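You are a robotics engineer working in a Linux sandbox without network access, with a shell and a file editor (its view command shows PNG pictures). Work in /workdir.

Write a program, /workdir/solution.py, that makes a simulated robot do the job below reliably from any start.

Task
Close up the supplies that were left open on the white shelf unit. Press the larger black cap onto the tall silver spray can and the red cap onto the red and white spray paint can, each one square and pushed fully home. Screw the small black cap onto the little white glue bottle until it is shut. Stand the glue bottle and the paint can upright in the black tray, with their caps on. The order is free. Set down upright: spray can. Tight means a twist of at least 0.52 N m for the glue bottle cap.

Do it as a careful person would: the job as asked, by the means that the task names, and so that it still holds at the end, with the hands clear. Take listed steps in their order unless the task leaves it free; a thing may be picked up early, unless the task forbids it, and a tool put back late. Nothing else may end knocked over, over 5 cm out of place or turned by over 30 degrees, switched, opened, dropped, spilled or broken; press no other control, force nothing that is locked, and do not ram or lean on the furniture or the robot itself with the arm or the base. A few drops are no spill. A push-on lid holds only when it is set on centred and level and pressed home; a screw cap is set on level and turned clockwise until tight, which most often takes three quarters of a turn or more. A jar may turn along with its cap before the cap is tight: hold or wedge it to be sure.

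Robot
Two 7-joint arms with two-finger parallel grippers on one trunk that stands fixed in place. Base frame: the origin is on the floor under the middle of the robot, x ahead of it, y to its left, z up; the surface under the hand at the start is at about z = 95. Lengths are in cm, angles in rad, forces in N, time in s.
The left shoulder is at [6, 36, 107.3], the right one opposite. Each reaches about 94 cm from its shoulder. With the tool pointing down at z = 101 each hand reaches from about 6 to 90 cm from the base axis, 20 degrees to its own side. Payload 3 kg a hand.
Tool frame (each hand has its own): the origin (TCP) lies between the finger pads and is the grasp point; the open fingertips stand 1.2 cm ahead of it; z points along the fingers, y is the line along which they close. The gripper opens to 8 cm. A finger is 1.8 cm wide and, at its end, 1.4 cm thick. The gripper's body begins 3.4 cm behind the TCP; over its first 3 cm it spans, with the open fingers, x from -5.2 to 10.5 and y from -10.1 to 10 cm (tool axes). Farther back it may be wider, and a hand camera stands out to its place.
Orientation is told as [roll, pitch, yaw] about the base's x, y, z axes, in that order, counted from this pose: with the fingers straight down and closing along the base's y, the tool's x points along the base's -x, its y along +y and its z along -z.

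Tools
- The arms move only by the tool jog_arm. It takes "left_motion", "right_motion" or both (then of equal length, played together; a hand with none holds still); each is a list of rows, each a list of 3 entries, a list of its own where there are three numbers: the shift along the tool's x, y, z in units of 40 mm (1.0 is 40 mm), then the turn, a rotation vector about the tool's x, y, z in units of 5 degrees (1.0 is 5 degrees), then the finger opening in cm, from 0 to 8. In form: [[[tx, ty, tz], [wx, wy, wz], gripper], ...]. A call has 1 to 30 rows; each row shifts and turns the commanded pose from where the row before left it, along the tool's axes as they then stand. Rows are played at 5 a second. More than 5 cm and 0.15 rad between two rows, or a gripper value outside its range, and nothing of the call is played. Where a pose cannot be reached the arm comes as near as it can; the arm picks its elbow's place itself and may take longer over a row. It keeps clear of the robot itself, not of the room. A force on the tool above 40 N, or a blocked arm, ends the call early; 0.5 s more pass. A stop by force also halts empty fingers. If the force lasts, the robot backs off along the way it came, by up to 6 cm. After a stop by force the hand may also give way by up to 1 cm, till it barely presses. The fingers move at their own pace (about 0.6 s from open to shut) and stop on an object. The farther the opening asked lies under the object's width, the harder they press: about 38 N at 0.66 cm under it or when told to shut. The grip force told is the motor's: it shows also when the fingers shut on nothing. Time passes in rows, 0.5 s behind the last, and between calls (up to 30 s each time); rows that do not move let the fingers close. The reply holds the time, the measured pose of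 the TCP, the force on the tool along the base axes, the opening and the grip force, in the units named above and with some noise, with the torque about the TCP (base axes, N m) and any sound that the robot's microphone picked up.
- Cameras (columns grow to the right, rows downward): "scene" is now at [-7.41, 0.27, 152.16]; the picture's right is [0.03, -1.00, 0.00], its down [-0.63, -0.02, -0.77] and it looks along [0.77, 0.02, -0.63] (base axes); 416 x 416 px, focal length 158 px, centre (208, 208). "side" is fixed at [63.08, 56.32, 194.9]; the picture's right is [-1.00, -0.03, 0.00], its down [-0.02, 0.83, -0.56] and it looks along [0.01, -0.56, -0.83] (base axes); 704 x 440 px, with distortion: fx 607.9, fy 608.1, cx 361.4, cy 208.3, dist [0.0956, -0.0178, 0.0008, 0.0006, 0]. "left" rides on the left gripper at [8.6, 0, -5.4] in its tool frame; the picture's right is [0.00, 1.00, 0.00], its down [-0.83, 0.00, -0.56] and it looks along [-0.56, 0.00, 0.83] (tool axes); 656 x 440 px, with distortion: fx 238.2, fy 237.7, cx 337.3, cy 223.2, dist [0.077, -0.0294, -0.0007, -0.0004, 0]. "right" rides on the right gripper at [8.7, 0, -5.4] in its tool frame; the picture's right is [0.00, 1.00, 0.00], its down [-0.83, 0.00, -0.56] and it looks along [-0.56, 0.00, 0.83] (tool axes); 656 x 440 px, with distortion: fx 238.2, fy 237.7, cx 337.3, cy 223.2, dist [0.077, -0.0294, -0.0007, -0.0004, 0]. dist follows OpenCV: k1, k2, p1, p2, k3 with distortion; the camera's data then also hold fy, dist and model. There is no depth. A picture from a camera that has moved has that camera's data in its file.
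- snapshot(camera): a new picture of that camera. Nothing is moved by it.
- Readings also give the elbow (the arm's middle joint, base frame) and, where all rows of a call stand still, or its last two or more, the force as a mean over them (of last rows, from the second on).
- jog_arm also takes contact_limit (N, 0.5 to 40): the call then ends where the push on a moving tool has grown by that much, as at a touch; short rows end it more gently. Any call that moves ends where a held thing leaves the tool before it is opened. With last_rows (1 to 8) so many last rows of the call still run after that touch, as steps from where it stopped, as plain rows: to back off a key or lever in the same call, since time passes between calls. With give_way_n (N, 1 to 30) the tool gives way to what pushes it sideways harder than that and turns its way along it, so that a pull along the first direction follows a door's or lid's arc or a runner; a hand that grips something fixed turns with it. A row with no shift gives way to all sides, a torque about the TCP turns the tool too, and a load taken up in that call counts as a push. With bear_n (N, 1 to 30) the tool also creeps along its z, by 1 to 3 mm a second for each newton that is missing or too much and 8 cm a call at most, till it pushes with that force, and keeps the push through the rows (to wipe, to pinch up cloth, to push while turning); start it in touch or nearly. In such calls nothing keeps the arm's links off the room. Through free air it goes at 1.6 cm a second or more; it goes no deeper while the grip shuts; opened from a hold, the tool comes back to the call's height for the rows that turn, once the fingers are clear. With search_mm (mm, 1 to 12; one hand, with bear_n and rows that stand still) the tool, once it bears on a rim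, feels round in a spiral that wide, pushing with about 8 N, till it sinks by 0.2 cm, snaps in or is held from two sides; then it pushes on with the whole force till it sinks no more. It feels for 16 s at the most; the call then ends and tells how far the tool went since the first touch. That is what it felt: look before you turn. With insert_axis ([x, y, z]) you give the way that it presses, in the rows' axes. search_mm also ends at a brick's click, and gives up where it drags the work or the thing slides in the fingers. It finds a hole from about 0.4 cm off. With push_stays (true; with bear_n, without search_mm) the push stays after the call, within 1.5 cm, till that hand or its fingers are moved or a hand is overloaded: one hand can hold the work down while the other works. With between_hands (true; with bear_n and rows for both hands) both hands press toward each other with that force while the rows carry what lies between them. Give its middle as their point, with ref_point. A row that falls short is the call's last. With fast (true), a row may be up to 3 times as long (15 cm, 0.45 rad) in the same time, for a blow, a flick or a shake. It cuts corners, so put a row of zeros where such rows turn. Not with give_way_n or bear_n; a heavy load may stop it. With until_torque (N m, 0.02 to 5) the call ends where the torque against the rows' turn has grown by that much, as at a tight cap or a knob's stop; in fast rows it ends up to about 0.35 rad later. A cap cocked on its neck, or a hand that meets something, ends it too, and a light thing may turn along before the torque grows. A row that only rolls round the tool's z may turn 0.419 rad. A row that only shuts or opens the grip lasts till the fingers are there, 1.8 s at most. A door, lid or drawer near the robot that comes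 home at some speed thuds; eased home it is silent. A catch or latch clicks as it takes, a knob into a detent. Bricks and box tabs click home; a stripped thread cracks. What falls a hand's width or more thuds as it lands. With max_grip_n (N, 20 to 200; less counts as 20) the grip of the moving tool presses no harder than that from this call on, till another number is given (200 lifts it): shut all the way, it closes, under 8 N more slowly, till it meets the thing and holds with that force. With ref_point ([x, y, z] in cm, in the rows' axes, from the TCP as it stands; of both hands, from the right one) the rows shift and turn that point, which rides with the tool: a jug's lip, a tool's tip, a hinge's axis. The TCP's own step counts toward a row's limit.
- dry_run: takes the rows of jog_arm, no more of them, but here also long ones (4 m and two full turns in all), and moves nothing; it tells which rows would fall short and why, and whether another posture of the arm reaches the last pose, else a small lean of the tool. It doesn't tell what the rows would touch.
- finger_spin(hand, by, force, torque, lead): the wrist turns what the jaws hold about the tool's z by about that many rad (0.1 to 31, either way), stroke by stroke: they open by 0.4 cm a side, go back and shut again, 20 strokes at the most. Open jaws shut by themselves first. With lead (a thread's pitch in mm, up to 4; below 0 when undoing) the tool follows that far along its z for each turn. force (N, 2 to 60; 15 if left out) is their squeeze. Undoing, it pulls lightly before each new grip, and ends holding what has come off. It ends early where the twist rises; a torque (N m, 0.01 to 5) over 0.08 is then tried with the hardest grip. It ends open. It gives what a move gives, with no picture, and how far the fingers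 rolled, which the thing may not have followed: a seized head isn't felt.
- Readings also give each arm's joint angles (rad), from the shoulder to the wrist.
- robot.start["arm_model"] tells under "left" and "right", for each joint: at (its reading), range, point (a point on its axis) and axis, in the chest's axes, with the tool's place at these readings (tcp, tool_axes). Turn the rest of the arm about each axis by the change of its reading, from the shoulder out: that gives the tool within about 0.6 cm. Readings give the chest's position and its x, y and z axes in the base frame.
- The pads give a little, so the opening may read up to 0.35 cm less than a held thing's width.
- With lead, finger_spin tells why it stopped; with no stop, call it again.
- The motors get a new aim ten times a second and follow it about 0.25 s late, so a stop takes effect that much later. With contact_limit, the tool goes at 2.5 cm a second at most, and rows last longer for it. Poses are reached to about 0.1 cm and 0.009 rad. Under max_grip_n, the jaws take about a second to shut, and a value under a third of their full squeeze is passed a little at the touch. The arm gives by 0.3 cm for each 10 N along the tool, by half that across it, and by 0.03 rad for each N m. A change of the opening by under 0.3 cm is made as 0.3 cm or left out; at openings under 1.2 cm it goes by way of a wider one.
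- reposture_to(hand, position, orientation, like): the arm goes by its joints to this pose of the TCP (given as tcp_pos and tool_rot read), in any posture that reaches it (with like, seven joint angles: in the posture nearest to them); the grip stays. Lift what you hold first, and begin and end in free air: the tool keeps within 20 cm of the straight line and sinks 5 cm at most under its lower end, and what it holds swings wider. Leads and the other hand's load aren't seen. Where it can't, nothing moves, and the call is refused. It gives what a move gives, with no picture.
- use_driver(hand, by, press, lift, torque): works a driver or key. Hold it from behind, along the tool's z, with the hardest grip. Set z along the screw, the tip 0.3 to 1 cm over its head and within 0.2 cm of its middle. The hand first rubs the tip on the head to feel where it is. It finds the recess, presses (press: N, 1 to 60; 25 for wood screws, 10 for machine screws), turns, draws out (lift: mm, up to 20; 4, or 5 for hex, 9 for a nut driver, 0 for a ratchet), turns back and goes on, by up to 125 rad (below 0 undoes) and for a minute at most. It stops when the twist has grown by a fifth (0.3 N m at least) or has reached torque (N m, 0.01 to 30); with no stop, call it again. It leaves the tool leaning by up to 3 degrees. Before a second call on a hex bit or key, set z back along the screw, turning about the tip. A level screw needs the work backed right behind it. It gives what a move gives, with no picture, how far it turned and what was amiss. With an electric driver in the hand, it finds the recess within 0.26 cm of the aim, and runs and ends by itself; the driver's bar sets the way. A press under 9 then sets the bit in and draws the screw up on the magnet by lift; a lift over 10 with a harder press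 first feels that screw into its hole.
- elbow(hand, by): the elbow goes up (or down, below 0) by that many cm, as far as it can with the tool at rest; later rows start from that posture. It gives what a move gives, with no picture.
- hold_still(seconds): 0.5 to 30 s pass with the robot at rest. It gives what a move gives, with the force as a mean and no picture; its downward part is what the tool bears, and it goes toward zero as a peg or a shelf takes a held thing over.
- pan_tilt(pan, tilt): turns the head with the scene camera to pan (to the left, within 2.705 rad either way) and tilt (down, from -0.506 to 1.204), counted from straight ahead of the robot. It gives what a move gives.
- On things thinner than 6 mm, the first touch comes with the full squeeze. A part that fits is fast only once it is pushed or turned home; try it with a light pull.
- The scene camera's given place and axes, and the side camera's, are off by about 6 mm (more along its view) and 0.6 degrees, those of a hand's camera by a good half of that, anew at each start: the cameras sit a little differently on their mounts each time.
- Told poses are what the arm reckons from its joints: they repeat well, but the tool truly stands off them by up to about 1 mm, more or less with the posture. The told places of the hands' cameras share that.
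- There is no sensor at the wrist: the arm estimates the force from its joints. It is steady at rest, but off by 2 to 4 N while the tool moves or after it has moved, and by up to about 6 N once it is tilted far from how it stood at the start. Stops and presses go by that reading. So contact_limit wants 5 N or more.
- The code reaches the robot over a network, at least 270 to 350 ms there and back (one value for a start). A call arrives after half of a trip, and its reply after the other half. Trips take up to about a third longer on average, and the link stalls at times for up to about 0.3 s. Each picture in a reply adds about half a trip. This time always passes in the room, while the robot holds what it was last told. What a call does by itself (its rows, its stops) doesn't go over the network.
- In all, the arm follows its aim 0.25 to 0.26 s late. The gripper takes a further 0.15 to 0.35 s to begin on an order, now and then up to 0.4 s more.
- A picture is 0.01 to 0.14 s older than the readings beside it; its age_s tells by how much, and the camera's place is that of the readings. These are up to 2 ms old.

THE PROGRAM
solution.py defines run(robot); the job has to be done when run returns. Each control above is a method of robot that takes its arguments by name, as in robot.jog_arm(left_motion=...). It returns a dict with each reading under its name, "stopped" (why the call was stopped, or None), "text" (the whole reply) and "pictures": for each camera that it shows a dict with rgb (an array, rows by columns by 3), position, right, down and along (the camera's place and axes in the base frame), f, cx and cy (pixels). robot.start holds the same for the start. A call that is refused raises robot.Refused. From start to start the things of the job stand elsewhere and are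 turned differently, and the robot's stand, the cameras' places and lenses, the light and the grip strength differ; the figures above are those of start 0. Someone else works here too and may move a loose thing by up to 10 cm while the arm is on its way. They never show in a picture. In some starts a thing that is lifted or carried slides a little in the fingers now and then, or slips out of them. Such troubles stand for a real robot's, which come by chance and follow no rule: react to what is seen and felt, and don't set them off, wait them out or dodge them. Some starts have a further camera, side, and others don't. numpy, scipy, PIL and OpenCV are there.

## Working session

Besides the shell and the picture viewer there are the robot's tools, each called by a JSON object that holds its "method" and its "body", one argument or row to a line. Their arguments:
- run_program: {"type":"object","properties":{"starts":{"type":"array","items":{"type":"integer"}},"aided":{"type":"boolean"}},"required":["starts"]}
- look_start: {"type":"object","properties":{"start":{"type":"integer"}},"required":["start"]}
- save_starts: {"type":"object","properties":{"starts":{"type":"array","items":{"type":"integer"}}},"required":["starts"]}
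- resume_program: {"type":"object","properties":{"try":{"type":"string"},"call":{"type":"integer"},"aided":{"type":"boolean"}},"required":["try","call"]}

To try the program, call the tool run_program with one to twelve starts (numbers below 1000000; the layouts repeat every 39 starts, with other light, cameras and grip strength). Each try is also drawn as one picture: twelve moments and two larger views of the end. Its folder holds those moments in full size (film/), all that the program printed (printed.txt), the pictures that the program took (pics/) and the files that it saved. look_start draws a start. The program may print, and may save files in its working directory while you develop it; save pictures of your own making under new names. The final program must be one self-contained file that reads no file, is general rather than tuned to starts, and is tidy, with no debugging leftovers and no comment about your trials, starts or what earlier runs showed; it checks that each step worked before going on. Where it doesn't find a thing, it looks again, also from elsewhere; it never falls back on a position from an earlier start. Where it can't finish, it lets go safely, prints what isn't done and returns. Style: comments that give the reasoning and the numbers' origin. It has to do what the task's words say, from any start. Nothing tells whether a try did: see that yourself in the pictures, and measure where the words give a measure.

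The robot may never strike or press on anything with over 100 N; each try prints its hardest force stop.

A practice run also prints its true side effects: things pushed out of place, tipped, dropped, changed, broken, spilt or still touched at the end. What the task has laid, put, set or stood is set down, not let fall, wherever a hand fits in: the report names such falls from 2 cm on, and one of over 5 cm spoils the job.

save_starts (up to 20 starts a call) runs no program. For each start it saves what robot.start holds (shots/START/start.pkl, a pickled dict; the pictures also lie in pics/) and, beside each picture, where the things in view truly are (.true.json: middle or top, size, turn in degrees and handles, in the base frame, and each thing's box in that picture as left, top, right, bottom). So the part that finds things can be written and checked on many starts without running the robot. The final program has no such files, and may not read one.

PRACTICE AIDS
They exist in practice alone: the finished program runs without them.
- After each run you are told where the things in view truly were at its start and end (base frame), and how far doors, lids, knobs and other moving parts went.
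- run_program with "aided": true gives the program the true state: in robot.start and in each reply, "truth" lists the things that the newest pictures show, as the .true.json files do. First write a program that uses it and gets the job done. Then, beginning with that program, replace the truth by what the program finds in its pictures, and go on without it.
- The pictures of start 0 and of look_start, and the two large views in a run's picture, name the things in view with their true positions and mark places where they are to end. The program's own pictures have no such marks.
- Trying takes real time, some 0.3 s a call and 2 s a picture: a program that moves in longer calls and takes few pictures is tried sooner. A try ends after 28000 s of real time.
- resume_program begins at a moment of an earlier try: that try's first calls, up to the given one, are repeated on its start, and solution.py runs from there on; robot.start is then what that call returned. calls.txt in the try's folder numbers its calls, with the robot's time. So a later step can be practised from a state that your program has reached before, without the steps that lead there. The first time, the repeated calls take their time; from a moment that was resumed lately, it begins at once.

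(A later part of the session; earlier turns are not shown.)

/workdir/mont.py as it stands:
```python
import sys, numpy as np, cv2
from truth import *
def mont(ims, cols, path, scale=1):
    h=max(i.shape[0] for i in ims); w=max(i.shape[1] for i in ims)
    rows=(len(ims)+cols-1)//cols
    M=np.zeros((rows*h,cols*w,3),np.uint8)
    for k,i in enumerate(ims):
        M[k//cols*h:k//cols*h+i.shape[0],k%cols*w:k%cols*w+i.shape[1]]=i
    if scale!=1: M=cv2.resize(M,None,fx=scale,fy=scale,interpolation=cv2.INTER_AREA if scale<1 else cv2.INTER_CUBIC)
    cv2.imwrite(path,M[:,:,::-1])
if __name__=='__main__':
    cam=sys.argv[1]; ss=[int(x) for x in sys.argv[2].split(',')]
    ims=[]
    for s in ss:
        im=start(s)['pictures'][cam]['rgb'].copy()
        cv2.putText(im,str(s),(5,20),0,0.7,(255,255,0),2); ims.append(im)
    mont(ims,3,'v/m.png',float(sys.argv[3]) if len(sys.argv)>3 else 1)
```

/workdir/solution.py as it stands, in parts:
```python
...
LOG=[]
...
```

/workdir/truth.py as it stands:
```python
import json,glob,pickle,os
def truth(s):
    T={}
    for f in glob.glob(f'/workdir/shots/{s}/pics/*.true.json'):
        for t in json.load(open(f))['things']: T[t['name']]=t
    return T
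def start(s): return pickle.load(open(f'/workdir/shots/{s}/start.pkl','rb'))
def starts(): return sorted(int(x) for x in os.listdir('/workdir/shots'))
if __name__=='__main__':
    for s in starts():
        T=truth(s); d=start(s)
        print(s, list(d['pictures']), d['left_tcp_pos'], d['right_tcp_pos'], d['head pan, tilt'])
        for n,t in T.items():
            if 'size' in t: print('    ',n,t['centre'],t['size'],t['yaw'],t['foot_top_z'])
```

```bash
cd /workdir; ls -R runs | head -60; cat runs/003_start0/calls.txt | cut -c1-200 | head -50; head -c 6500 runs/003_start0/printed.txt
```

```text
runs:
003_start0

runs/003_start0:
calls.txt
film
film.png
log.pkl
pics
printed.txt
solution.py

runs/003_start0/film:
00_0s.png
01_5s.png
02_5s.png
03_11s.png
04_17s.png
05_17s.png
06_26s.png
07_26s.png
08_33s.png
09_39s.png
10_39s.png
11_39s.png

runs/003_start0/pics:
000_left.json
000_left.png
000_right.json
000_right.png
000_scene.json
000_scene.png
000_side.json
000_side.png
003_right.json
003_right.png
007_right.json
007_right.png
008_side.json
008_side.png
012_right.json
012_right.png
013_side.json
013_side.png
019_right.json
019_right.png
020_side.json
020_side.png
023_right.json
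023_right.png
024_side.json
024_side.png
035_right.json
035_right.png
036_side.json
036_side.png
1 0.2 s dry_run
2 2.0 s jog_arm
3 2.3 s snapshot
4 2.8 s dry_run
5 5.3 s jog_arm
6 5.7 s snapshot
7 6.1 s snapshot
8 6.5 s dry_run
9 10.9 s jog_arm
10 11.2 s snapshot
11 11.7 s snapshot
12 12.2 s dry_run
13 14.8 s jog_arm
14 15.1 s dry_run
15 17.5 s jog_arm
16 17.8 s snapshot
17 18.2 s snapshot
18 18.6 s dry_run
19 20.8 s jog_arm
20 21.1 s snapshot
21 21.5 s snapshot
22 22.0 s dry_run
23 25.7 s jog_arm
24 26.0 s dry_run
25 29.6 s jog_arm
26 29.9 s dry_run
27 32.8 s jog_arm
28 33.1 s dry_run
29 34.1 s jog_arm
30 34.4 s snapshot
31 34.9 s snapshot
32 36.2 s elbow
33 36.5 s dry_run
34 37.5 s jog_arm
35 38.7 s hold_still
/workdir/runs/003_start0 3.13.15 (main, Aug  5 2026, 12:25:43) [GCC 15.3.0] ['Refused', 'start']
DRY every row is in reach ['stopped', 'text', 'every row is in reach', 'truth', 'pictures']
right [ 50. -15. 125.] -> [50.02, -14.94, 125.03] [-0.002 -0.002  0.   ] [0.202, -0.223, 0.213, 1.85, 0.045, 1.513, 0.407] None [] 2.0
time: 2.0
left_tcp_pos: [37.87, 15.76, 143.63]
left_tool_rot: [0.0, 0.0, 0.0]
left_ft_force: [-0.2, -0.3, 0.2]
left_torque: [0.13, 0.04, -0.02]
left_grip_width: 8.0
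left_gripper_force: 0.0
left_joint angles: [0.3, -0.318, 0.183, 1.421, 0.063, 2.033, 0.501]
left_elbow: [3.49, 35.21, 139.91]
right_tcp_pos: [50.02, -14.94, 125.03]
right_tool_rot: [-0.002, 0.002, 0.0]
right_ft_force: [0.0, 0.3, 0.2]
right_torque: [0.01, -0.06, 0.07]
right_grip_width: 8.0
right_gripper_force: 0.1
right_joint angles: [0.202, -0.223, 0.213, 1.85, 0.045, 1.513, 0.407]
right_elbow: [6.5, -34.09, 139.91]
right joints allow a turn about the tool's z of: [1.745, -4.014]
chest position: [-0.01, -0.01, 107.3]
chest axes: [[1.0, 0.0, 0.0001], [0.0, 1.0, 0.0], [-0.0001, 0.0, 1.0]]
head pan, tilt: [0.03, 0.688]
taken
DRY every row is in reach ['stopped', 'text', 'every row is in reach', 'truth', 'pictures']
right [ 55. -15. 130.] -> [55.04, -15.03, 129.97] [0.    0.002 0.006] [0.246, -0.042, 0.152, 1.527, 0.007, 1.655, -0.653] None [] 5.3
DRY every row is in reach ['stopped', 'text', 'every row is in reach', 'truth', 'pictures']
right [ 55. -15. 125.] -> [55.03, -15.11, 124.95] [ 0.002  0.002 -0.011] [0.19, -0.084, 0.204, 1.707, 0.014, 1.515, 1.449] None [] 10.9
DRY every row is in reach ['stopped', 'text', 'every row is in reach', 'truth', 'pictures']
right [ 55. -15. 125.] -> [55.02, -14.96, 124.98] [ 0.005 -0.002  0.01 ] [0.222, -0.08, 0.173, 1.702, 0.019, 1.518, 0.384] None [] 14.8
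DRY every row is in reach ['stopped', 'text', 'every row is in reach', 'truth', 'pictures']
right [ 65. -15. 125.] -> [64.98, -14.98, 125.08] [-0.009 -0.001 -0.   ] [0.236, -0.164, 0.103, 2.107, 0.028, 0.415, -0.021] None [] 17.5
DRY every row is in reach ['stopped', 'text', 'every row is in reach', 'truth', 'pictures']
right [ 65. -15. 125.] -> [65.01, -15.02, 124.97] [ 0.     0.004 -0.001] [0.667, -0.056, -0.319, 2.353, 0.005, -0.559, -0.019] None [] 20.8
DRY every row is in reach ['stopped', 'text', 'every row is in reach', 'truth', 'pictures']
right [ 55. -15. 130.] -> [54.98, -15.07, 130.02] [-0.003 -0.004 -0.004] [-0.607, -0.07, 0.965, 1.522, 0.056, 1.663, 0.365] None [] 25.7
DRY every row is in reach ['stopped', 'text', 'every row is in reach', 'truth', 'pictures']
right [ 55. -15. 130.] -> [55.03, -15.03, 130.08] [-0.    -0.004  0.004] [-0.745, -0.093, 1.082, 1.524, 0.086, 1.66, 1.911] None [] 29.6
DRY right hand would fall short: row 9, 10, 11 (row 9: joint 7 at its end (1 is at the shoulder); short by 0.0 cm and 0.105 rad; another posture of the arm reaches the last pose) ['stopped', 'text', 'right hand would fall short', 'truth', 'pictures']
right [ 55. -15. 130.] -> [55.04, -15.0, 129.89] [-0.002 -0.001  0.339] [-1.993, -1.386, 0.658, 1.401, 1.491, 2.496, 2.07] None [] 32.8
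DRY right hand would fall short: row 1, 2, 3, 4, 5, 6, 7, 8 (row 1: joint 7 at its end (1 is at the shoulder); short by 0.8 cm and 0.087 rad; another posture of the arm reaches the last pose) ['stopped', 'text', 'right hand would fall short', 'truth', 'pictures']
right [ 60. -15. 125.] -> [55.09, -14.96, 129.83] [-0.129  0.768  0.322] [-2.056, -1.44, 0.583, 1.412, 1.585, 2.557, 2.066] None [] 34.1
time: 36.2
left_tcp_pos: [37.9, 15.76, 143.63]
left_tool_rot: [0.0, 0.0, 0.0]
left_ft_force: [-0.5, 0.8, 0.2]
left_torque: [-0.12, -0.06, -0.01]
left_grip_width: 8.0
left_gripper_force: 0.0
left_joint angles: [0.298, -0.316, 0.183, 1.421, 0.063, 2.033, 0.501]
left_elbow: [3.49, 35.21, 139.91]
right_tcp_pos: [55.08, -14.97, 129.82]
right_tool_rot: [0.004, 0.009, -2.454]
right_ft_force: [0.3, -0.9, -0.6]
right_torque: [0.04, 0.01, -0.02]
right_grip_width: 8.0
right_gripper_force: 0.0
right_joint angles: [-2.056, -1.438, 0.583, 1.412, 1.583, 2.557, 2.066]
right_elbow: [24.2, -11.19, 118.31]
right hand out of reach, approached as far as the arm can: row 1
chest position: [0.01, -0.01, 107.3]
chest axes: [[1.0, 0.0, 0.0], [0.0, 1.0, 0.0], [0.0, 0.0, 1.0]]
head pan, tilt: [0.03, 0.688]
DRY right hand would fall short: row 1, 2, 3, 4, 5, 6, 7, 8 (row 1: joint 7 at its end (1 is at the shoulder); short by 1.0 cm and 0.105 rad; another posture of the arm reaches the last pose) ['stopped', 'text', 'right hand would fall short', 'truth', 'pictures']
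right [ 62. -15. 125.] -> [55.17, -14.97, 129.75] [-0.123  0.761  0.314] [-2.053, -1.445, 0.583, 1.422, 1.585, 2.548, 2.075] None [] 37.5
time: 38.7
left_tcp_pos: [37.9, 15.76, 143.63]
left_tool_rot: [0.0, 0.0, 0.0]
left_ft_force: [-0.5, 0.7, 0.2]
left_mean force: [-0.48, 0.73, 0.21]
left_torque: [-0.1, -0.06, -0.05]
left_grip_width: 8.0
left_gripper_force: 0.1
left_joint angles: [0.298, -0.318, 0.183, 1.421, 0.063, 2.033, 0.501]
left_elbow: [3.49, 35.21, 139.91]
right_tcp_pos: [55.17, -14.97, 129.75]
right_tool_rot: [0.009, 0.016, -2.463]
right_ft_force: [0.7, -0.6, -0.3]
right_mean force: [0.68, -0.58, -0.34]
right_torque: [-0.07, -0.04, 0.09]
right_grip_width: 8.0
right_gripper_force: 0.1
right_joint angles: [-2.053, -1.445, 0.583, 1.422, 1.585, 2.548, 2.075]
right_elbow: [24.08, -11.1, 118.11]
chest position: [0.01, -0.01, 107.3]
chest axes: [[1.0, 0.0, 0.0], [0.0, 1.0, 0.0], [0.0, 0.0, 1.0]]
head pan, tilt: [0.03, 0.688]
```

View /workdir/runs/003_start0/film.png

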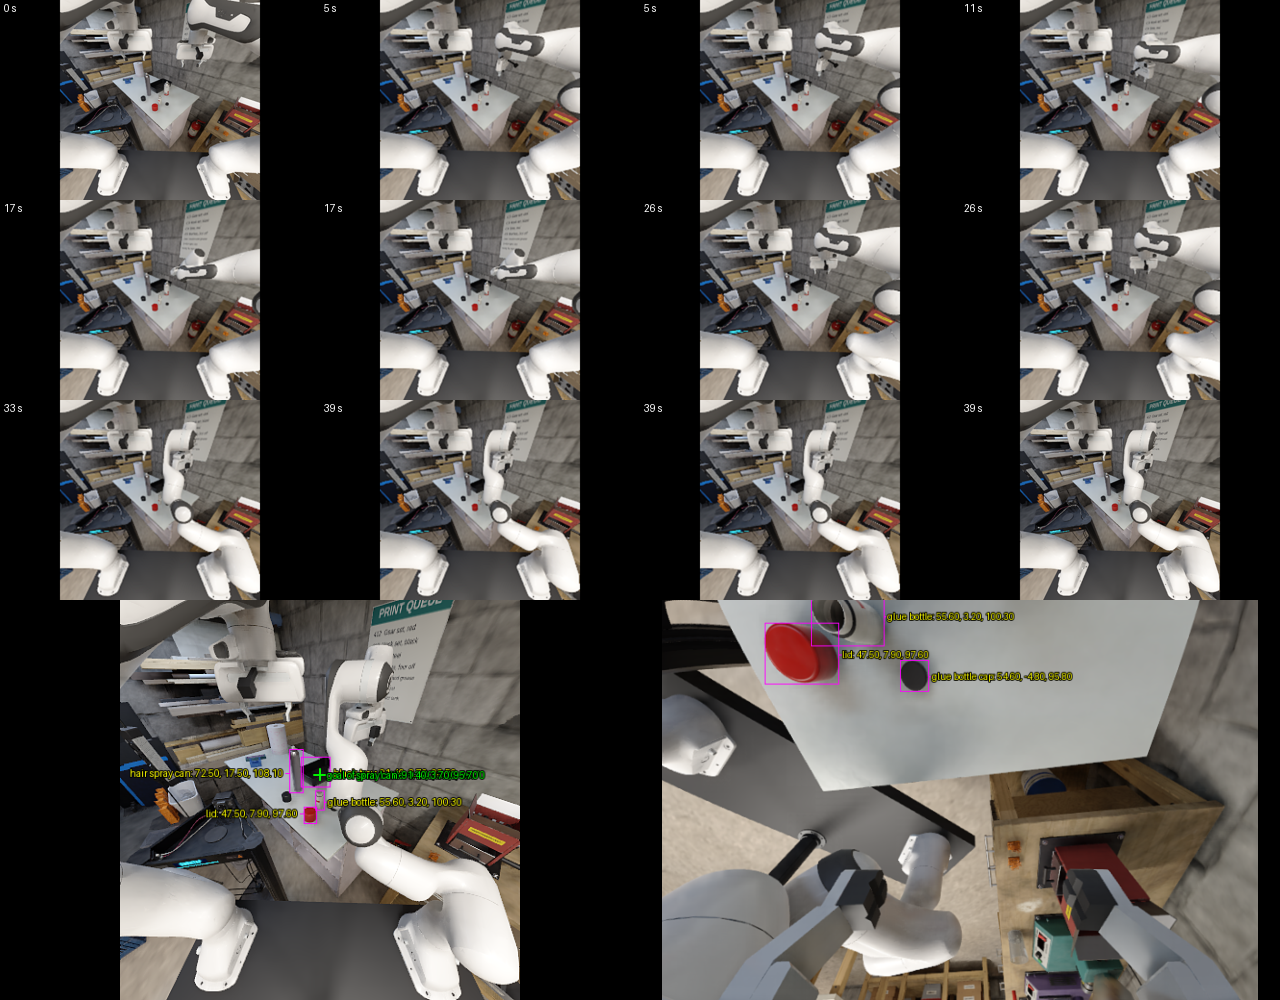

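```bash
cd /workdir; cat > kin.py <<'E'
import numpy as np, pickle
from scipy.spatial.transform import Rotation as Rot
R0=np.diag([-1.,1,-1])
def Rof(rpy): return Rot.from_euler('xyz',rpy).as_matrix()@R0
def fk(m,q,chest=(0,0,107.3)):
    R=np.eye(3); t=np.zeros(3); out=[]
    for i in range(7):
        a=np.array(m['axis'][i]); a/=np.linalg.norm(a); p=np.array(m['point'][i])
        Ri=Rot.from_rotvec(a*(q[i]-m['at'][i])).as_matrix()
        t=t+R@(p-Ri@p); R=R@Ri; out.append((R,t+chest))
    return R@m['tcp']+t+chest, R@np.array(m['tool_axes']).T, out
E
python3 - <<'E'
from kin import *
from truth import *
L=pickle.load(open('runs/003_start0/log.pkl','rb'))
m=start(0)['arm_model']
for tag,r in L:
    if 'right_tcp_pos' in r and tag!='snap':
        p,R,_=fk(m['right'],r['right_joint angles'])
        print(np.round(p-r['right_tcp_pos'],2), np.round(Rot.from_matrix(R.T@Rof(r['right_tool_rot'])).as_rotvec(),4))
print([ (k) for k in L[1][1]], L[1][1]['truth'][:1])
for s in (0,1,29):
  m=start(s)['arm_model']
  for h in m:
    p,R,out=fk(m[h],np.zeros(7),chest=np.zeros(3))
    print(h,np.round(p,2),np.round(R,3).tolist())
    for i in range(7): print('  ',np.round(out[i][0]@m[h]['point'][i]+out[i][1],2),np.round(out[i][0]@m[h]['axis'][i],3))
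  if s==1: break
import cv2
from mont import mont
ims=[cv2.imread(f'runs/003_start0/pics/{n}.png')[:,:,::-1] for n in ['008_side','013_side','020_side','024_side']]
mont(ims,2,'v/m.png',1.2)
E
```

```text
[ 0.03 -0.03  0.03] [-0.0009 -0.0002  0.0001]
[-0.   -0.05  0.05] [-0.0003 -0.0007 -0.0015]
[-0.07  0.06  0.  ] [-0.0004  0.0012  0.0016]
[-0.03  0.03  0.  ] [ 0.      0.0005 -0.0005]
[-0.    0.   -0.05] [ 0.0003 -0.0012 -0.0008]
[-0.04  0.    0.06] [-0.0004  0.0008 -0.0014]
[0.02 0.01 0.  ] [0.0001 0.0013 0.0008]
[-0.04  0.04  0.01] [-0.0001  0.0002 -0.001 ]
[-0.01  0.09 -0.04] [-0.0003  0.0006  0.0019]
[-0.    0.05 -0.05] [-0.0022  0.0006  0.002 ]
[-0.03 -0.01  0.04] [-0.0004 -0.0002  0.0003]
[ 0.02 -0.02 -0.03] [ 0.0007  0.0005 -0.0004]
[ 0.02 -0.02 -0.03] [ 0.0007  0.0005 -0.0004]
['stopped', 'text', 'taken', 'truth', 'pictures'] [{'name': 'hair spray can', 'centre': [72.5, 17.5, 108.1], 'size': [5.6, 5.6, 26.3], 'yaw': 52.0, 'tilt': 0, 'foot_top_z': [95.0, 121.3]}]
left [-2.81 36.   90.7 ] [[1.0, -0.0, 0.0], [0.0, 1.0, -0.0], [-0.0, 0.0, 1.0]]
   [ 6. 36.  0.] [ 0.  0. -1.]
   [ 6. 36.  0.] [ 0.  1. -0.]
   [ 6.  36.  31.6] [ 0. -0. -1.]
   [14.25 36.   31.6 ] [ 0.  1. -0.]
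   [ 5.99 36.   70.  ] [ 0. -0. -1.]
   [ 5.99 36.   70.  ] [-0.  1.  0.]
   [-2.8 36.  80.7] [-0.  0. -1.]
right [ -2.8 -36.   90.7] [[1.0, 0.0, -0.0], [-0.0, 1.0, 0.0], [-0.0, -0.0, 1.0]]
   [  6. -36.   0.] [0. 0. 1.]
   [  6. -36.   0.] [0. 1. 0.]
   [  6.  -36.   31.6] [ 0. -0.  1.]
   [ 14.25 -36.    31.6 ] [ 0.  1. -0.]
   [  6. -36.  70.] [-0.  0.  1.]
   [  6. -36.  70.] [ 0.  1. -0.]
   [ -2.8  -35.99  80.7 ] [-0.  0.  1.]
left [-2.81 36.   90.71] [[1.0, -0.0, -0.0], [0.0, 1.0, -0.0], [0.0, 0.0, 1.0]]
   [ 6. 36.  0.] [ 0.  0. -1.]
   [ 6. 36.  0.] [-0.  1. -0.]
   [ 6.  36.  31.6] [ 0. -0. -1.]
   [14.24 36.   31.6 ] [ 0.  1. -0.]
   [ 5.99 36.01 70.01] [ 0. -0. -1.]
   [ 5.99 36.01 70.01] [-0.  1. -0.]
   [-2.81 36.01 80.71] [ 0.  0. -1.]
right [ -2.81 -36.    90.7 ] [[1.0, -0.0, -0.0], [0.0, 1.0, -0.0], [0.0, 0.0, 1.0]]
   [  6. -36.   0.] [0. 0. 1.]
   [  6. -36.   0.] [-0.  1. -0.]
   [  5.99 -36.    31.6 ] [-0. -0.  1.]
   [ 14.25 -36.01  31.6 ] [-0.  1.  0.]
   [  6. -36.  70.] [-0. -0.  1.]
   [  6. -36.  70.] [-0.  1.  0.]
   [ -2.81 -36.    80.7 ] [-0. -0.  1.]
```

View /workdir/v/m.png

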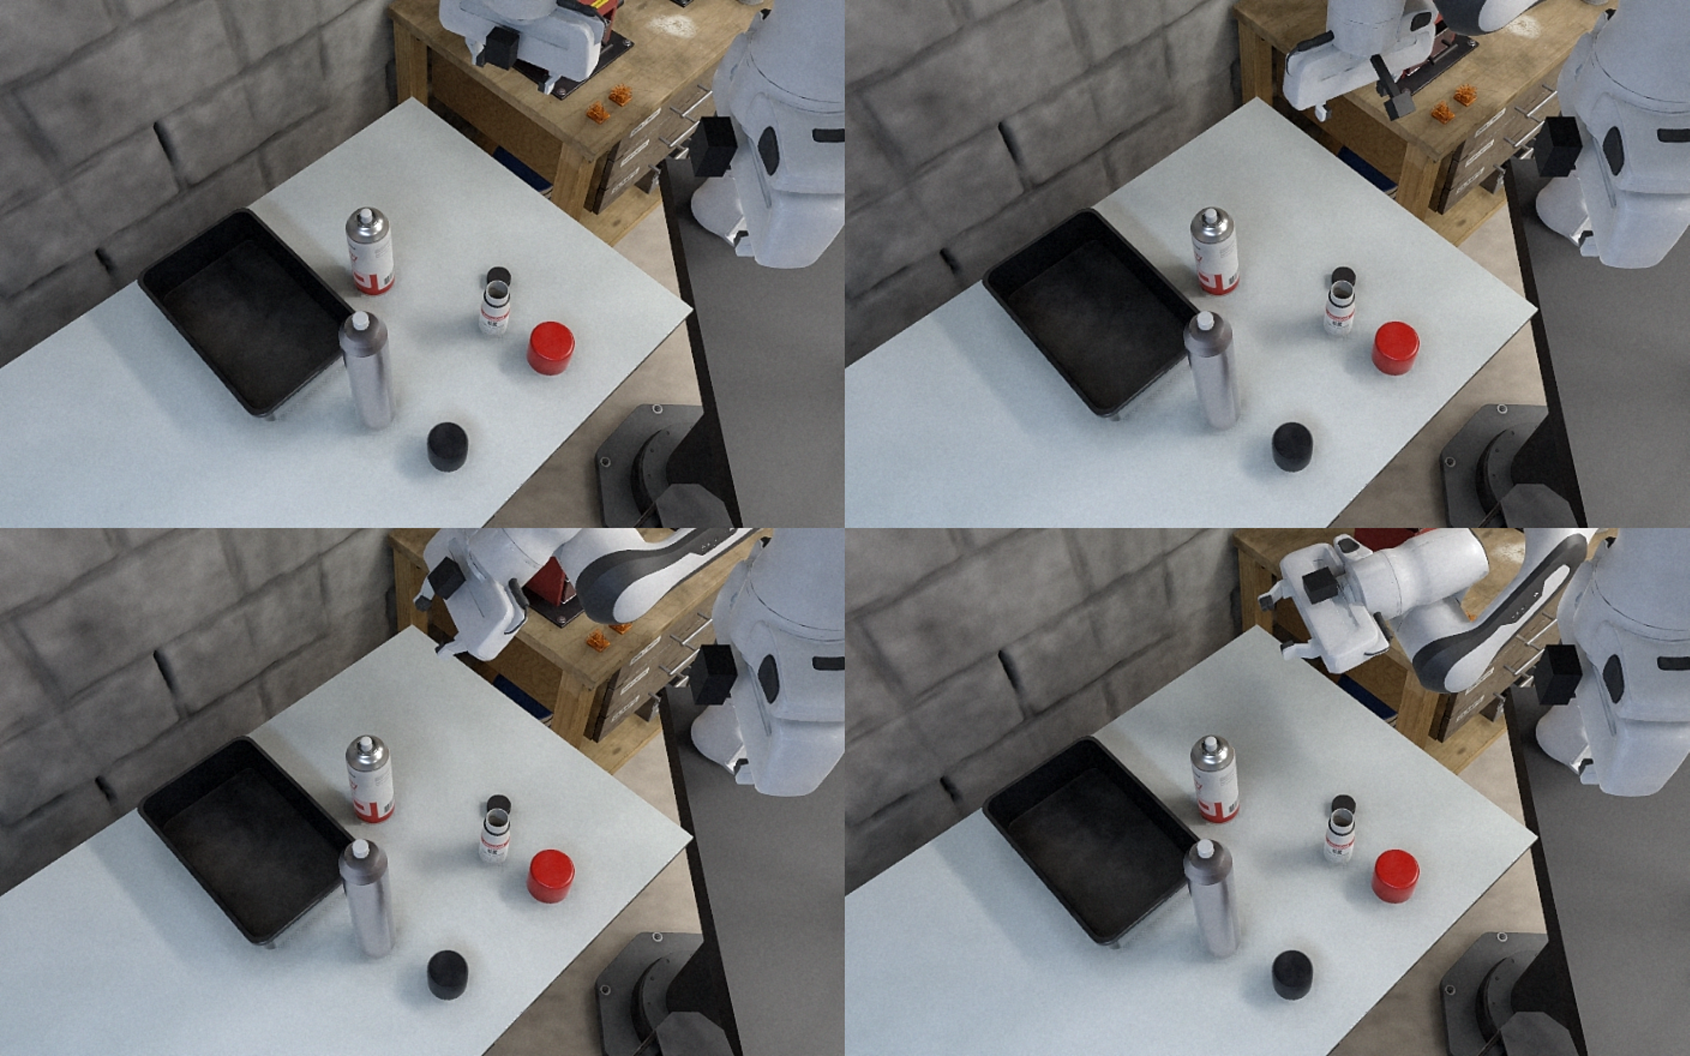

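```bash
cd /workdir; cat > explib.py <<'E'
import numpy as np, pickle, time, os, sys
from scipy.spatial.transform import Rotation as Rot
R0=np.diag([-1.,1,-1])
def Rof(rpy): return Rot.from_euler('xyz',rpy).as_matrix()@R0
def rpy_of(R): return Rot.from_matrix(R@R0).as_euler('xyz')
def tool(az,tilt,flip=False):
    R=Rot.from_euler('z',az,degrees=True).as_matrix()@Rot.from_euler('y',-tilt,degrees=True).as_matrix()@R0
    return R@np.diag([-1.,-1,1]) if flip else R
def Rz(a):
    a=np.asarray(a,float); c,s,o=np.cos(a),np.sin(a),np.zeros(a.shape)
    return np.stack([c,-s,o,s,c,o,o,o,o+1],-1).reshape(a.shape+(3,3))
def Ry(a):
    a=np.asarray(a,float); c,s,o=np.cos(a),np.sin(a),np.zeros(a.shape)
    return np.stack([c,o,s,o,o+1,o,-s,o,c],-1).reshape(a.shape+(3,3))
UP,FORE,WR=np.array([8.25,0,31.6]),np.array([-8.25,0,38.4]),np.array([-8.8,0,20.7])
LIM=np.array([[-2.86234, 2.86234], [-1.72788, 1.72788], [-2.86234, 2.86234], [0.10472, 3.03687], [-2.86234, 2.86234], [-0.57596, 3.12414], [-3.64774, 2.07694]])
SG={'left':np.array([-1,1,-1,1,-1,1,-1.]),'right':np.ones(7)}
SH={'left':np.array([6,36,107.3]),'right':np.array([6,-36,107.3])}
def fk(h,q):
    q=np.asarray(q)*SG[h]
    R3=Rz(q[...,0])@Ry(q[...,1])@Rz(q[...,2]); E=SH[h]+R3@UP
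    R4=R3@Ry(q[...,3]); W=E+R4@FORE; R5=R4@Rz(q[...,4]); R6=R5@Ry(q[...,5])
    return W+R6@WR, R6@Rz(q[...,6]), dict(R3=R3,R4=R4,R5=R5,R6=R6,E=E,W=W)
def ik(h,p,R,margin=0.1):
    q7=np.arange(LIM[6,0],LIM[6,1],0.02)*SG[h][6]
    R6=R@Rz(-q7); v=p-R6@WR-SH[h]
    a,b=np.linalg.norm(UP),np.linalg.norm(FORE)
    with np.errstate(invalid='ignore'):
        q4=0.46700+np.arccos(((v*v).sum(1)-a*a-b*b)/(2*a*b))
        v4=Ry(-q4)@UP+FORE; v6=np.einsum('nji,nj->ni',R6,v)
        base=np.arctan2(-v6[:,0],v6[:,2]); sp=np.arccos(v4[:,2]/np.hypot(v6[:,0],v6[:,2]))
    out=[]
    for q6 in (base+sp,base-sp):
        q6=(q6+1.5)%(2*np.pi)-1.5
        v5=np.einsum('nij,nj->ni',Ry(q6),v6); q5=np.arctan2(v5[:,1],-v5[:,0])
        R3=R6@Ry(-q6)@Rz(-q5)@Ry(-q4)
        for s in (1,-1):
            out.append(np.stack([np.arctan2(s*R3[:,1,2],s*R3[:,0,2]),s*np.arccos(np.clip(R3[:,2,2],-1,1)),np.arctan2(s*R3[:,2,1],-s*R3[:,2,0]),q4,q5,q6,q7],1))
    Q=np.concatenate(out)*SG[h]
    return Q[np.all((Q>LIM[:,0]+margin)&(Q<LIM[:,1]-margin),1)]
class X:
    def __init__(s,robot):
        s.r=robot; s.st=dict(robot.start); s.LOG=[]; s.g={h:8. for h in SG}; s.cmd={}
        for h in SG: s.sync(h)
    def sync(s,h): s.cmd[h]=s.pose(h)
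    def pose(s,h): return np.array(s.st[h+'_tcp_pos']),Rof(s.st[h+'_tool_rot'])
    def q(s,h): return np.array(s.st[h+'_joint angles'])
    def upd(s,r,tag):
        s.st.update(r); s.LOG.append((tag,r)); return r
    def truth(s,n):
        for tag,r in s.LOG[::-1]+[(0,s.r.start)]:
            for t in r.get('truth',[]):
                if t['name']==n: return t
    def extra(s,r): return [l for l in r['text'].split('\n') if not l.startswith(('left_','right_','time','chest','head')) and 'joints allow' not in l]
    def show(s,h,r,tag=''):
        p,R=s.pose(h); c,Rc=s.cmd[h]
        print(f"{tag} t={r['time']} {h} p={p} e={np.round(p-c,2)} {np.round(Rot.from_matrix(Rc.T@R).as_rotvec(),3)} F={r[h+'_ft_force']} T={r[h+'_torque']} w={r[h+'_grip_width']},{r[h+'_gripper_force']} q={np.round(s.q(h),2).tolist()}",r['stopped'] or '',s.extra(r) or '')
    def rep(s,h,p,R,like=None):
        p=np.array(p,float)
        if like is None:
            Q=ik(h,p,R,0.15); F=fk(h,Q)[2]
            like=Q[np.argmin(-F['E'][:,2]*0.3+np.linalg.norm(Q-s.q(h),axis=1)+2*abs(Q[:,2]))]
        r=s.upd(s.r.reposture_to(hand=h,position=p.tolist(),orientation=rpy_of(R).tolist(),like=like.tolist()),('rep',h,p,R,like))
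        s.cmd[h]=(p,R); s.show(h,r,'rep'); print('     like err',np.round(s.q(h)-like,3).tolist()); return r
    def move(s,h,p=None,R=None,g=None,d=None,step=3,wstep=0.12,still=0,**kw):
        p0,Ra=s.cmd[h]
        p=p0+np.array(d if d is not None else (0,0,0)) if p is None else np.array(p,float)
        R=Ra if R is None else R
        if g is not None: s.g[h]=g
        w=Rot.from_matrix(Ra.T@R).as_rotvec()
        n=int(max(1,np.ceil(np.linalg.norm(p-p0)/step),np.ceil(np.linalg.norm(w)/wstep)))
        rows=[[list((Ra@Rot.from_rotvec(w*i/n).as_matrix()).T@(p-p0)/n/4),list(np.degrees(w)/n/5),s.g[h]] for i in range(n)]
        rows+=[[[0,0,0],[0,0,0],s.g[h]]]*still
        s.cmd[h]=(p,R)
        for k in range(0,len(rows),30):
            r=s.upd(s.r.jog_arm(**{h+'_motion':rows[k:k+30]},**kw),('move',h,p,R))
            if r['stopped']: break
        s.show(h,r,'jog')
        if r['stopped'] or 'bear_n' in kw or 'give_way_n' in kw: s.sync(h)
        return r
    def snap(s,c,tag=''):
        r=s.r.snapshot(camera=c)
        r=dict(r); r['_pose']={h:s.pose(h) for h in SG}; r['_q']={h:s.q(h) for h in SG}; r['_w']={h:s.st[h+'_grip_width'] for h in SG}
        s.LOG.append((('snap',c,tag),r)); return r
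    def call(s,name,h,**kw):
        r=s.upd(getattr(s.r,name)(**kw),(name,h)); s.show(h,r,name); return r
    def save(s): pickle.dump(s.LOG,open('log.pkl','wb'))
def run(robot):
    x=X(robot)
    try: exp(x)
    finally: x.save()
E
cat > e.py <<'E'
def exp(x):
    L,Rr='left','right'
    A=np.array
    x.rep(L,[30,40,140],tool(0,0))
    # tracking of the commanded pose
    x.rep(Rr,[50,-15,128],tool(0,0))
    for d in ([0.05,0,0],)*4+([0,0,-0.05],)*4+([0,3,0],[0,-3,0],[0,0,0],[0,0,0]): x.move(Rr,d=d)
    x.call('hold_still',Rr,seconds=1)
    # close-ups of the glue bottle, paint can
    for az in (0,50,100):
        x.rep(Rr,[55.6,3.2,112] if az!=100 else [55.6,1,110],tool(az,0)); x.snap(Rr,'glue')
    x.move(Rr,d=[0,0,18])
    for az in (60,0):
        x.rep(Rr,[72,-6,120],tool(az,10)); x.snap(Rr,'paint')
    x.move(Rr,[66,-10,118],tool(30,30)); x.snap(Rr,'paint')
    x.move(Rr,[68,-10,112],tool(35,40)); x.snap(Rr,'paint')
    x.move(Rr,[60,-15,130],tool(35,20))
    x.rep(Rr,[73,-5.5,118],tool(25,40,True)); x.snap(Rr,'paint flip')
    x.move(Rr,d=[-10,-10,15])
    x.rep(Rr,[45,-20,135],tool(0,0))
    x.rep(L,[68,18.5,128],tool(-15,25)); x.snap(L,'hair'); x.snap('side'); 
    x.move(L,[72.5,17.5,128],tool(-15,25)); x.snap(L,'hair')
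    x.move(L,[64,20,124],tool(-15,35)); x.snap(L,'hair')
    x.move(L,[50,25,130],tool(-15,0))
    x.rep(L,[72,17.5,129],tool(-15,40,True)); x.snap(L,'hair flip'); x.snap('side'); 
    x.move(L,d=[-15,5,3])
    x.rep(L,[55,25,125],tool(-15,0))
    x.move(L,[60,24,108],tool(-15,0)); x.snap(L,'hcap')
    x.move(L,[47.5,12,110],tool(-15,0)); x.snap(L,'rcap')
E
cat explib.py e.py > solution.py; python3 -c "
from explib import *
q=np.array([0.3, -0.318, 0.183, 1.421, 0.063, 2.033, 0.501]); p,R,_=fk('left',q); print(p); Q=ik('left',p,R); print(len(Q), Q[np.argmin(abs(Q-q).sum(1))], abs(fk('left',Q)[0]-p).max())"
```

```text
[ 37.85177279  15.74036099 143.63768183]
195 [ 0.26490614 -0.32013057  0.20669107  1.42080839  0.07162456  2.03367793
  0.49226   ] 6.059099714050831e-05
```

{"method": "run_program", "body": {
  "starts": [0],
  "aided": true
}}

```text
start 0: the program ran to its end; ended at 80 s after 52 calls; force stops 0; side effects: none; picture: runs/004_start0/film.png
truly, at the start (base frame, cm): hair spray can middle [72.5, 17.5, 108.1], turned 52.0 degrees; spray can middle [74.4, -4.8, 103.9], turned 125.0 degrees; glue bottle middle [55.6, 3.2, 100.3], turned 170.0 degrees; black tray middle [91.4, 3.7, 98.5], turned 45.0 degrees; hair spray button middle [72.5, 17.5, 122.5], slid to -0.0 (shut 0.0, open 0.4)
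truly, at the end (base frame, cm): hair spray can middle [72.5, 17.5, 108.1], turned 52.0 degrees; spray can middle [74.4, -4.8, 103.9], turned 125.0 degrees; glue bottle middle [55.6, 3.2, 100.3], turned 170.0 degrees; black tray middle [91.4, 3.7, 98.5], turned 45.0 degrees; lid middle [47.5, 7.9, 97.6], turned -45.0 degrees; hair spray cap middle [62.4, 22.8, 97.2], turned -45.0 degrees; glue bottle cap middle [54.6, -4.8, 95.8], turned -45.0 degrees; hair spray button middle [72.5, 17.5, 122.5], slid to -0.0 (shut 0.0, open 0.4)
truly, parts that move: hair spray button slides from 0 (shut) to 4 (open) mm: -0 at the start, -0 to -0 on the way, -0 at the end
e=[-0.04  0.   -0.03] [ 0.004 -0.    -0.   ] F=[-0.4, -1.4, 2.7] T=[0.04, 0.02, 0.0] w=8.0,0.0 q=[0.35, 0.22, 0.08, 1.77, -0.02, 0.45, -3.14]  
     like err [-0.097, -0.001, 0.105, 0.004, -0.04, -0.003, 0.025]
jog t=46.5 right p=[ 63.01 -15.47 132.94] e=[ 0.01  0.03 -0.06] [ 0.003 -0.     0.001] F=[-0.5, -0.7, 2.6] T=[-0.13, 0.06, -0.02] w=8.0,0.1 q=[0.36, -0.21, -0.02, 1.91, 0.09, 0.75, -3.29]  
rep t=52.4 right p=[ 44.99 -20.02 134.96] e=[-0.01 -0.02 -0.04] [-0.002 -0.003  0.002] F=[0.2, 0.3, -0.6] T=[0.0, 0.03, 0.02] w=8.0,0.1 q=[0.4, -0.34, -0.01, 1.71, -0.0, 1.77, 0.39]  
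     like err [0.004, -0.004, -0.003, 0.005, 0.0, -0.004, 0.002]
rep t=55.5 left p=[ 67.99  18.51 127.99] e=[-0.01  0.01 -0.01] [0.001 0.003 0.002] F=[1.4, -0.1, 1.0] T=[0.17, 0.3, -0.19] w=8.0,0.0 q=[0.62, 0.01, -0.35, 1.66, 0.0, 1.04, 0.01]  
     like err [-0.091, -0.0, 0.093, -0.003, -0.001, 0.006, -0.0]
jog t=57.6 left p=[ 72.48  17.49 128.  ] e=[-0.02 -0.01  0.  ] [0.001 0.001 0.002] F=[-0.3, 0.3, -0.5] T=[-0.08, 0.19, -0.14] w=8.0,0.0 q=[0.58, 0.18, -0.35, 1.46, 0.08, 1.08, -0.03]  
jog t=59.6 left p=[ 63.99  20.   123.98] e=[-0.01  0.   -0.02] [ 0.003 -0.    -0.003] F=[1.5, -1.9, 1.8] T=[0.26, 0.44, -0.06] w=8.0,0.2 q=[0.7, -0.21, -0.4, 2.08, -0.15, 0.65, 0.11]  
jog t=62.1 left p=[ 50.    25.   130.02] e=[0.   0.   0.02] [ 0.    -0.005  0.   ] F=[1.9, -0.4, 0.2] T=[0.18, 0.17, 0.0] w=8.0,0.1 q=[0.67, -0.32, -0.34, 1.8, -0.1, 1.64, 0.08]  
rep t=67.4 left p=[ 71.97  17.47 128.99] e=[-0.03 -0.03 -0.01] [0.001 0.004 0.003] F=[1.0, -1.2, 1.6] T=[0.29, 0.57, -0.26] w=8.0,0.1 q=[0.64, 0.03, -0.37, 1.74, 0.0, 0.67, -3.14]  
     like err [0.183, -0.001, -0.186, 0.003, 0.006, -0.006, -0.007]
jog t=70.4 left p=[ 56.98  22.51 132.03] e=[-0.02  0.01  0.03] [0.002 0.004 0.001] F=[-0.4, 0.6, 1.1] T=[0.13, 0.19, -0.37] w=8.0,0.0 q=[0.59, -0.48, -0.27, 2.16, -0.22, 0.74, -2.99]  
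rep t=75.4 left p=[ 55.    25.02 124.97] e=[ 0.    0.02 -0.03] [ 0.     0.    -0.002] F=[-0.2, -0.8, -0.4] T=[0.18, 0.08, 0.12] w=8.0,0.1 q=[0.18, -0.18, 0.04, 1.81, 0.01, 1.51, -0.04]  
     like err [0.01, 0.001, -0.01, 0.001, -0.001, -0.001, 0.003]
jog t=77.4 left p=[ 60.03  23.93 108.02] e=[ 0.03 -0.07  0.02] [-0.     0.002  0.   ] F=[-0.5, -0.7, 1.2] T=[0.12, 0.03, 0.13] w=8.0,0.0 q=[0.18, 0.01, 0.04, 2.03, -0.0, 1.1, -0.04]  
jog t=79.8 left p=[ 47.49  11.94 110.05] e=[-0.01 -0.06  0.05] [-0.002 -0.002 -0.002] F=[1.0, -0.7, -0.7] T=[0.14, 0.09, -0.1] w=8.0,0.0 q=[0.31, -0.23, 0.2, 2.24, 0.05, 1.12, 0.23]
```

```bash
cd /workdir; head -34 runs/004_start0/printed.txt | cut -c1-190 | sed 's/F=.*q=/q=/' ; python3 - <<'E'
import pickle
from mont import mont
L=pickle.load(open('runs/004_start0/log.pkl','rb'))
ims=[(t,r['pictures'][t[1]]['rgb']) for t,r in L if t[0]=='snap']
print([t for t,_ in ims])
ims=[i for t,i in ims if t[1]!='side']
mont(ims[:6],3,'v/m1.png'); mont(ims[6:],3,'v/m2.png')
E
```

```text
rep t=2.5 left p=[ 30.07  39.98 139.99] e=[ 0.07 -0.02 -0.01] [ 0.    -0.002  0.002] q=[-0.13, -0.74, -0.02, 1.85, -0.01, 2.03, -0.14]  
     like err [0.007, 0.001, -0.002, -0.0, -0.002, -0.002, 0.003]
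rep t=3.9 right p=[ 50. -15. 128.] e=[0. 0. 0.] [ 0.004  0.003 -0.   ] q=[0.33, -0.2, 0.1, 1.76, 0.02, 1.59, 0.43]  
     like err [-0.025, 0.003, 0.022, -0.003, 0.003, 0.005, -0.003]
jog t=4.9 right p=[ 50.   -15.   128.01] e=[-0.05  0.    0.01] [ 0.002  0.002 -0.   ] q=[0.33, -0.2, 0.1, 1.76, 0.02, 1.59, 0.43]  
jog t=5.9 right p=[ 50.1  -14.98 127.97] e=[ 0.    0.02 -0.03] [ 0.002  0.002 -0.   ] q=[0.33, -0.2, 0.1, 1.76, 0.02, 1.59, 0.43]  
jog t=6.9 right p=[ 50.08 -14.98 127.99] e=[-0.07  0.02 -0.01] [ 0.002  0.002 -0.   ] q=[0.33, -0.2, 0.1, 1.76, 0.02, 1.59, 0.43]  
jog t=7.9 right p=[ 50.2  -15.01 127.99] e=[ 0.   -0.01 -0.01] [ 0.002  0.002 -0.   ] q=[0.33, -0.2, 0.1, 1.75, 0.02, 1.59, 0.43]  
jog t=8.9 right p=[ 50.18 -15.01 128.01] e=[-0.02 -0.01  0.06] [ 0.002  0.002 -0.   ] q=[0.33, -0.2, 0.1, 1.75, 0.02, 1.59, 0.43]  
jog t=9.9 right p=[ 50.19 -15.   127.92] e=[-0.01  0.    0.02] [ 0.002  0.002 -0.   ] q=[0.33, -0.2, 0.1, 1.76, 0.02, 1.58, 0.43]  
jog t=11.0 right p=[ 50.19 -15.   127.92] e=[-0.01  0.    0.07] [ 0.002  0.002 -0.   ] q=[0.33, -0.2, 0.1, 1.76, 0.02, 1.58, 0.43]  
jog t=12.0 right p=[ 50.18 -15.02 127.8 ] e=[-0.02 -0.02 -0.  ] [ 0.002  0.002 -0.   ] q=[0.33, -0.2, 0.1, 1.76, 0.02, 1.58, 0.43]  
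jog t=13.0 right p=[ 50.2  -12.07 127.8 ] e=[ 0.   -0.07 -0.  ] [ 0.004  0.002 -0.   ] q=[0.35, -0.16, 0.13, 1.71, 0.02, 1.59, 0.48]  
jog t=14.0 right p=[ 50.17 -14.97 127.85] e=[-0.03  0.03  0.05] [ 0.     0.002 -0.002] q=[0.33, -0.2, 0.1, 1.76, 0.02, 1.58, 0.42]  
jog t=15.0 right p=[ 50.17 -14.99 127.81] e=[-0.03  0.01  0.01] [ 0.002  0.002 -0.   ] q=[0.33, -0.2, 0.1, 1.76, 0.02, 1.58, 0.43]  
jog t=16.0 right p=[ 50.17 -14.98 127.81] e=[-0.03  0.02  0.01] [ 0.002  0.002 -0.   ] q=[0.33, -0.2, 0.1, 1.76, 0.02, 1.58, 0.43]  
hold_still t=17.8 right p=[ 50.17 -14.98 127.81] e=[-0.03  0.02  0.01] [ 0.002  0.002 -0.   ] q=[0.33, -0.2, 0.1, 1.76, 0.02, 1.58, 0.43] 
rep t=19.6 right p=[ 55.63   3.23 112.01] e=[0.03 0.03 0.01] [0.002 0.003 0.002] q=[0.61, 0.24, 0.07, 1.63, -0.02, 1.28, 0.68]  
     like err [-0.04, 0.004, 0.046, -0.004, -0.011, 0.007, 0.009]
rep t=22.2 right p=[ 55.62   3.17 112.04] e=[ 0.02 -0.03  0.04] [-0.001  0.002  0.001] q=[0.69, 0.23, -0.02, 1.64, 0.01, 1.27, -0.21]  
     like err [-0.003, -0.0, 0.002, -0.003, 0.001, 0.003, -0.0]
rep t=24.9 right p=[ 55.64   1.04 110.02] e=[0.04 0.04 0.02] [-0.003  0.002 -0.006] q=[0.67, 0.2, -0.03, 1.73, 0.0, 1.21, -1.11]  
     like err [0.004, 0.004, -0.004, -0.008, -0.0, 0.007, -0.004]
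jog t=27.4 right p=[ 55.62   0.98 127.93] e=[ 0.02 -0.02 -0.07] [-0.002  0.    -0.002] q=[0.65, 0.26, -0.01, 1.19, 0.0, 1.69, -1.11]  
rep t=28.9 right p=[ 71.99  -5.99 120.01] e=[-0.01  0.01  0.01] [0.    0.002 0.001] q=[0.47, 0.51, -0.12, 1.06, 0.16, 1.44, -0.68]  
     like err [0.041, 0.004, -0.063, -0.006, 0.031, 0.006, -0.011]
rep t=31.9 right p=[ 72.    -5.98 120.02] e=[0.   0.02 0.02] [ 0.002 -0.003  0.002] q=[0.45, 0.48, -0.01, 1.11, -0.08, 1.39, 0.46]  
     like err [0.003, -0.002, -0.0, 0.004, -0.004, -0.003, 0.004]
jog t=34.3 right p=[ 65.97 -10.07 118.09] e=[-0.03 -0.07  0.09] [ 0.003 -0.003 -0.004] q=[0.36, 0.02, 0.04, 1.95, 0.1, 0.65, -0.19]  
jog t=36.3 right p=[ 68.07 -10.01 112.01] e=[ 0.07 -0.01  0.01] [ 0.002  0.    -0.002] q=[0.33, 0.1, 0.08, 2.07, 0.41, 0.31, -0.56]  
jog t=39.0 right p=[ 59.99 -15.08 130.01] e=[-0.01 -0.08  0.01] [ 0.004 -0.003  0.005] q=[0.29, -0.13, 0.04, 1.74, 0.1, 1.19, -0.29]  
rep t=43.8 right p=[ 72.96  -5.5  117.97] e=[-0.04  0.   -0.03] [ 0.004 -0.    -0.   ] q=[0.35, 0.22, 0.08, 1.77, -0.02, 0.45, -3.14]  
     like err [-0.097, -0.001, 0.105, 0.004, -0.04, -0.003, 0.025]
jog t=46.5 right p=[ 63.01 -15.47 132.94] e=[ 0.01  0.03 -0.06] [ 0.003 -0.     0.001] q=[0.36, -0.21, -0.02, 1.91, 0.09, 0.75, -3.29]  
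[('snap', 'right', 'glue'), ('snap', 'right', 'glue'), ('snap', 'right', 'glue'), ('snap', 'right', 'paint'), ('snap', 'right', 'paint'), ('snap', 'right', 'paint'), ('snap', 'right', 'paint'), ('snap', 'right', 'paint flip'), ('snap', 'left', 'hair'), ('snap', 'side', ''), ('snap', 'left', 'hair'), ('snap', 'left', 'hair'), ('snap', 'left', 'hair flip'), ('snap', 'side', ''), ('snap', 'left', 'hcap'), ('snap', 'left', 'rcap')]
```

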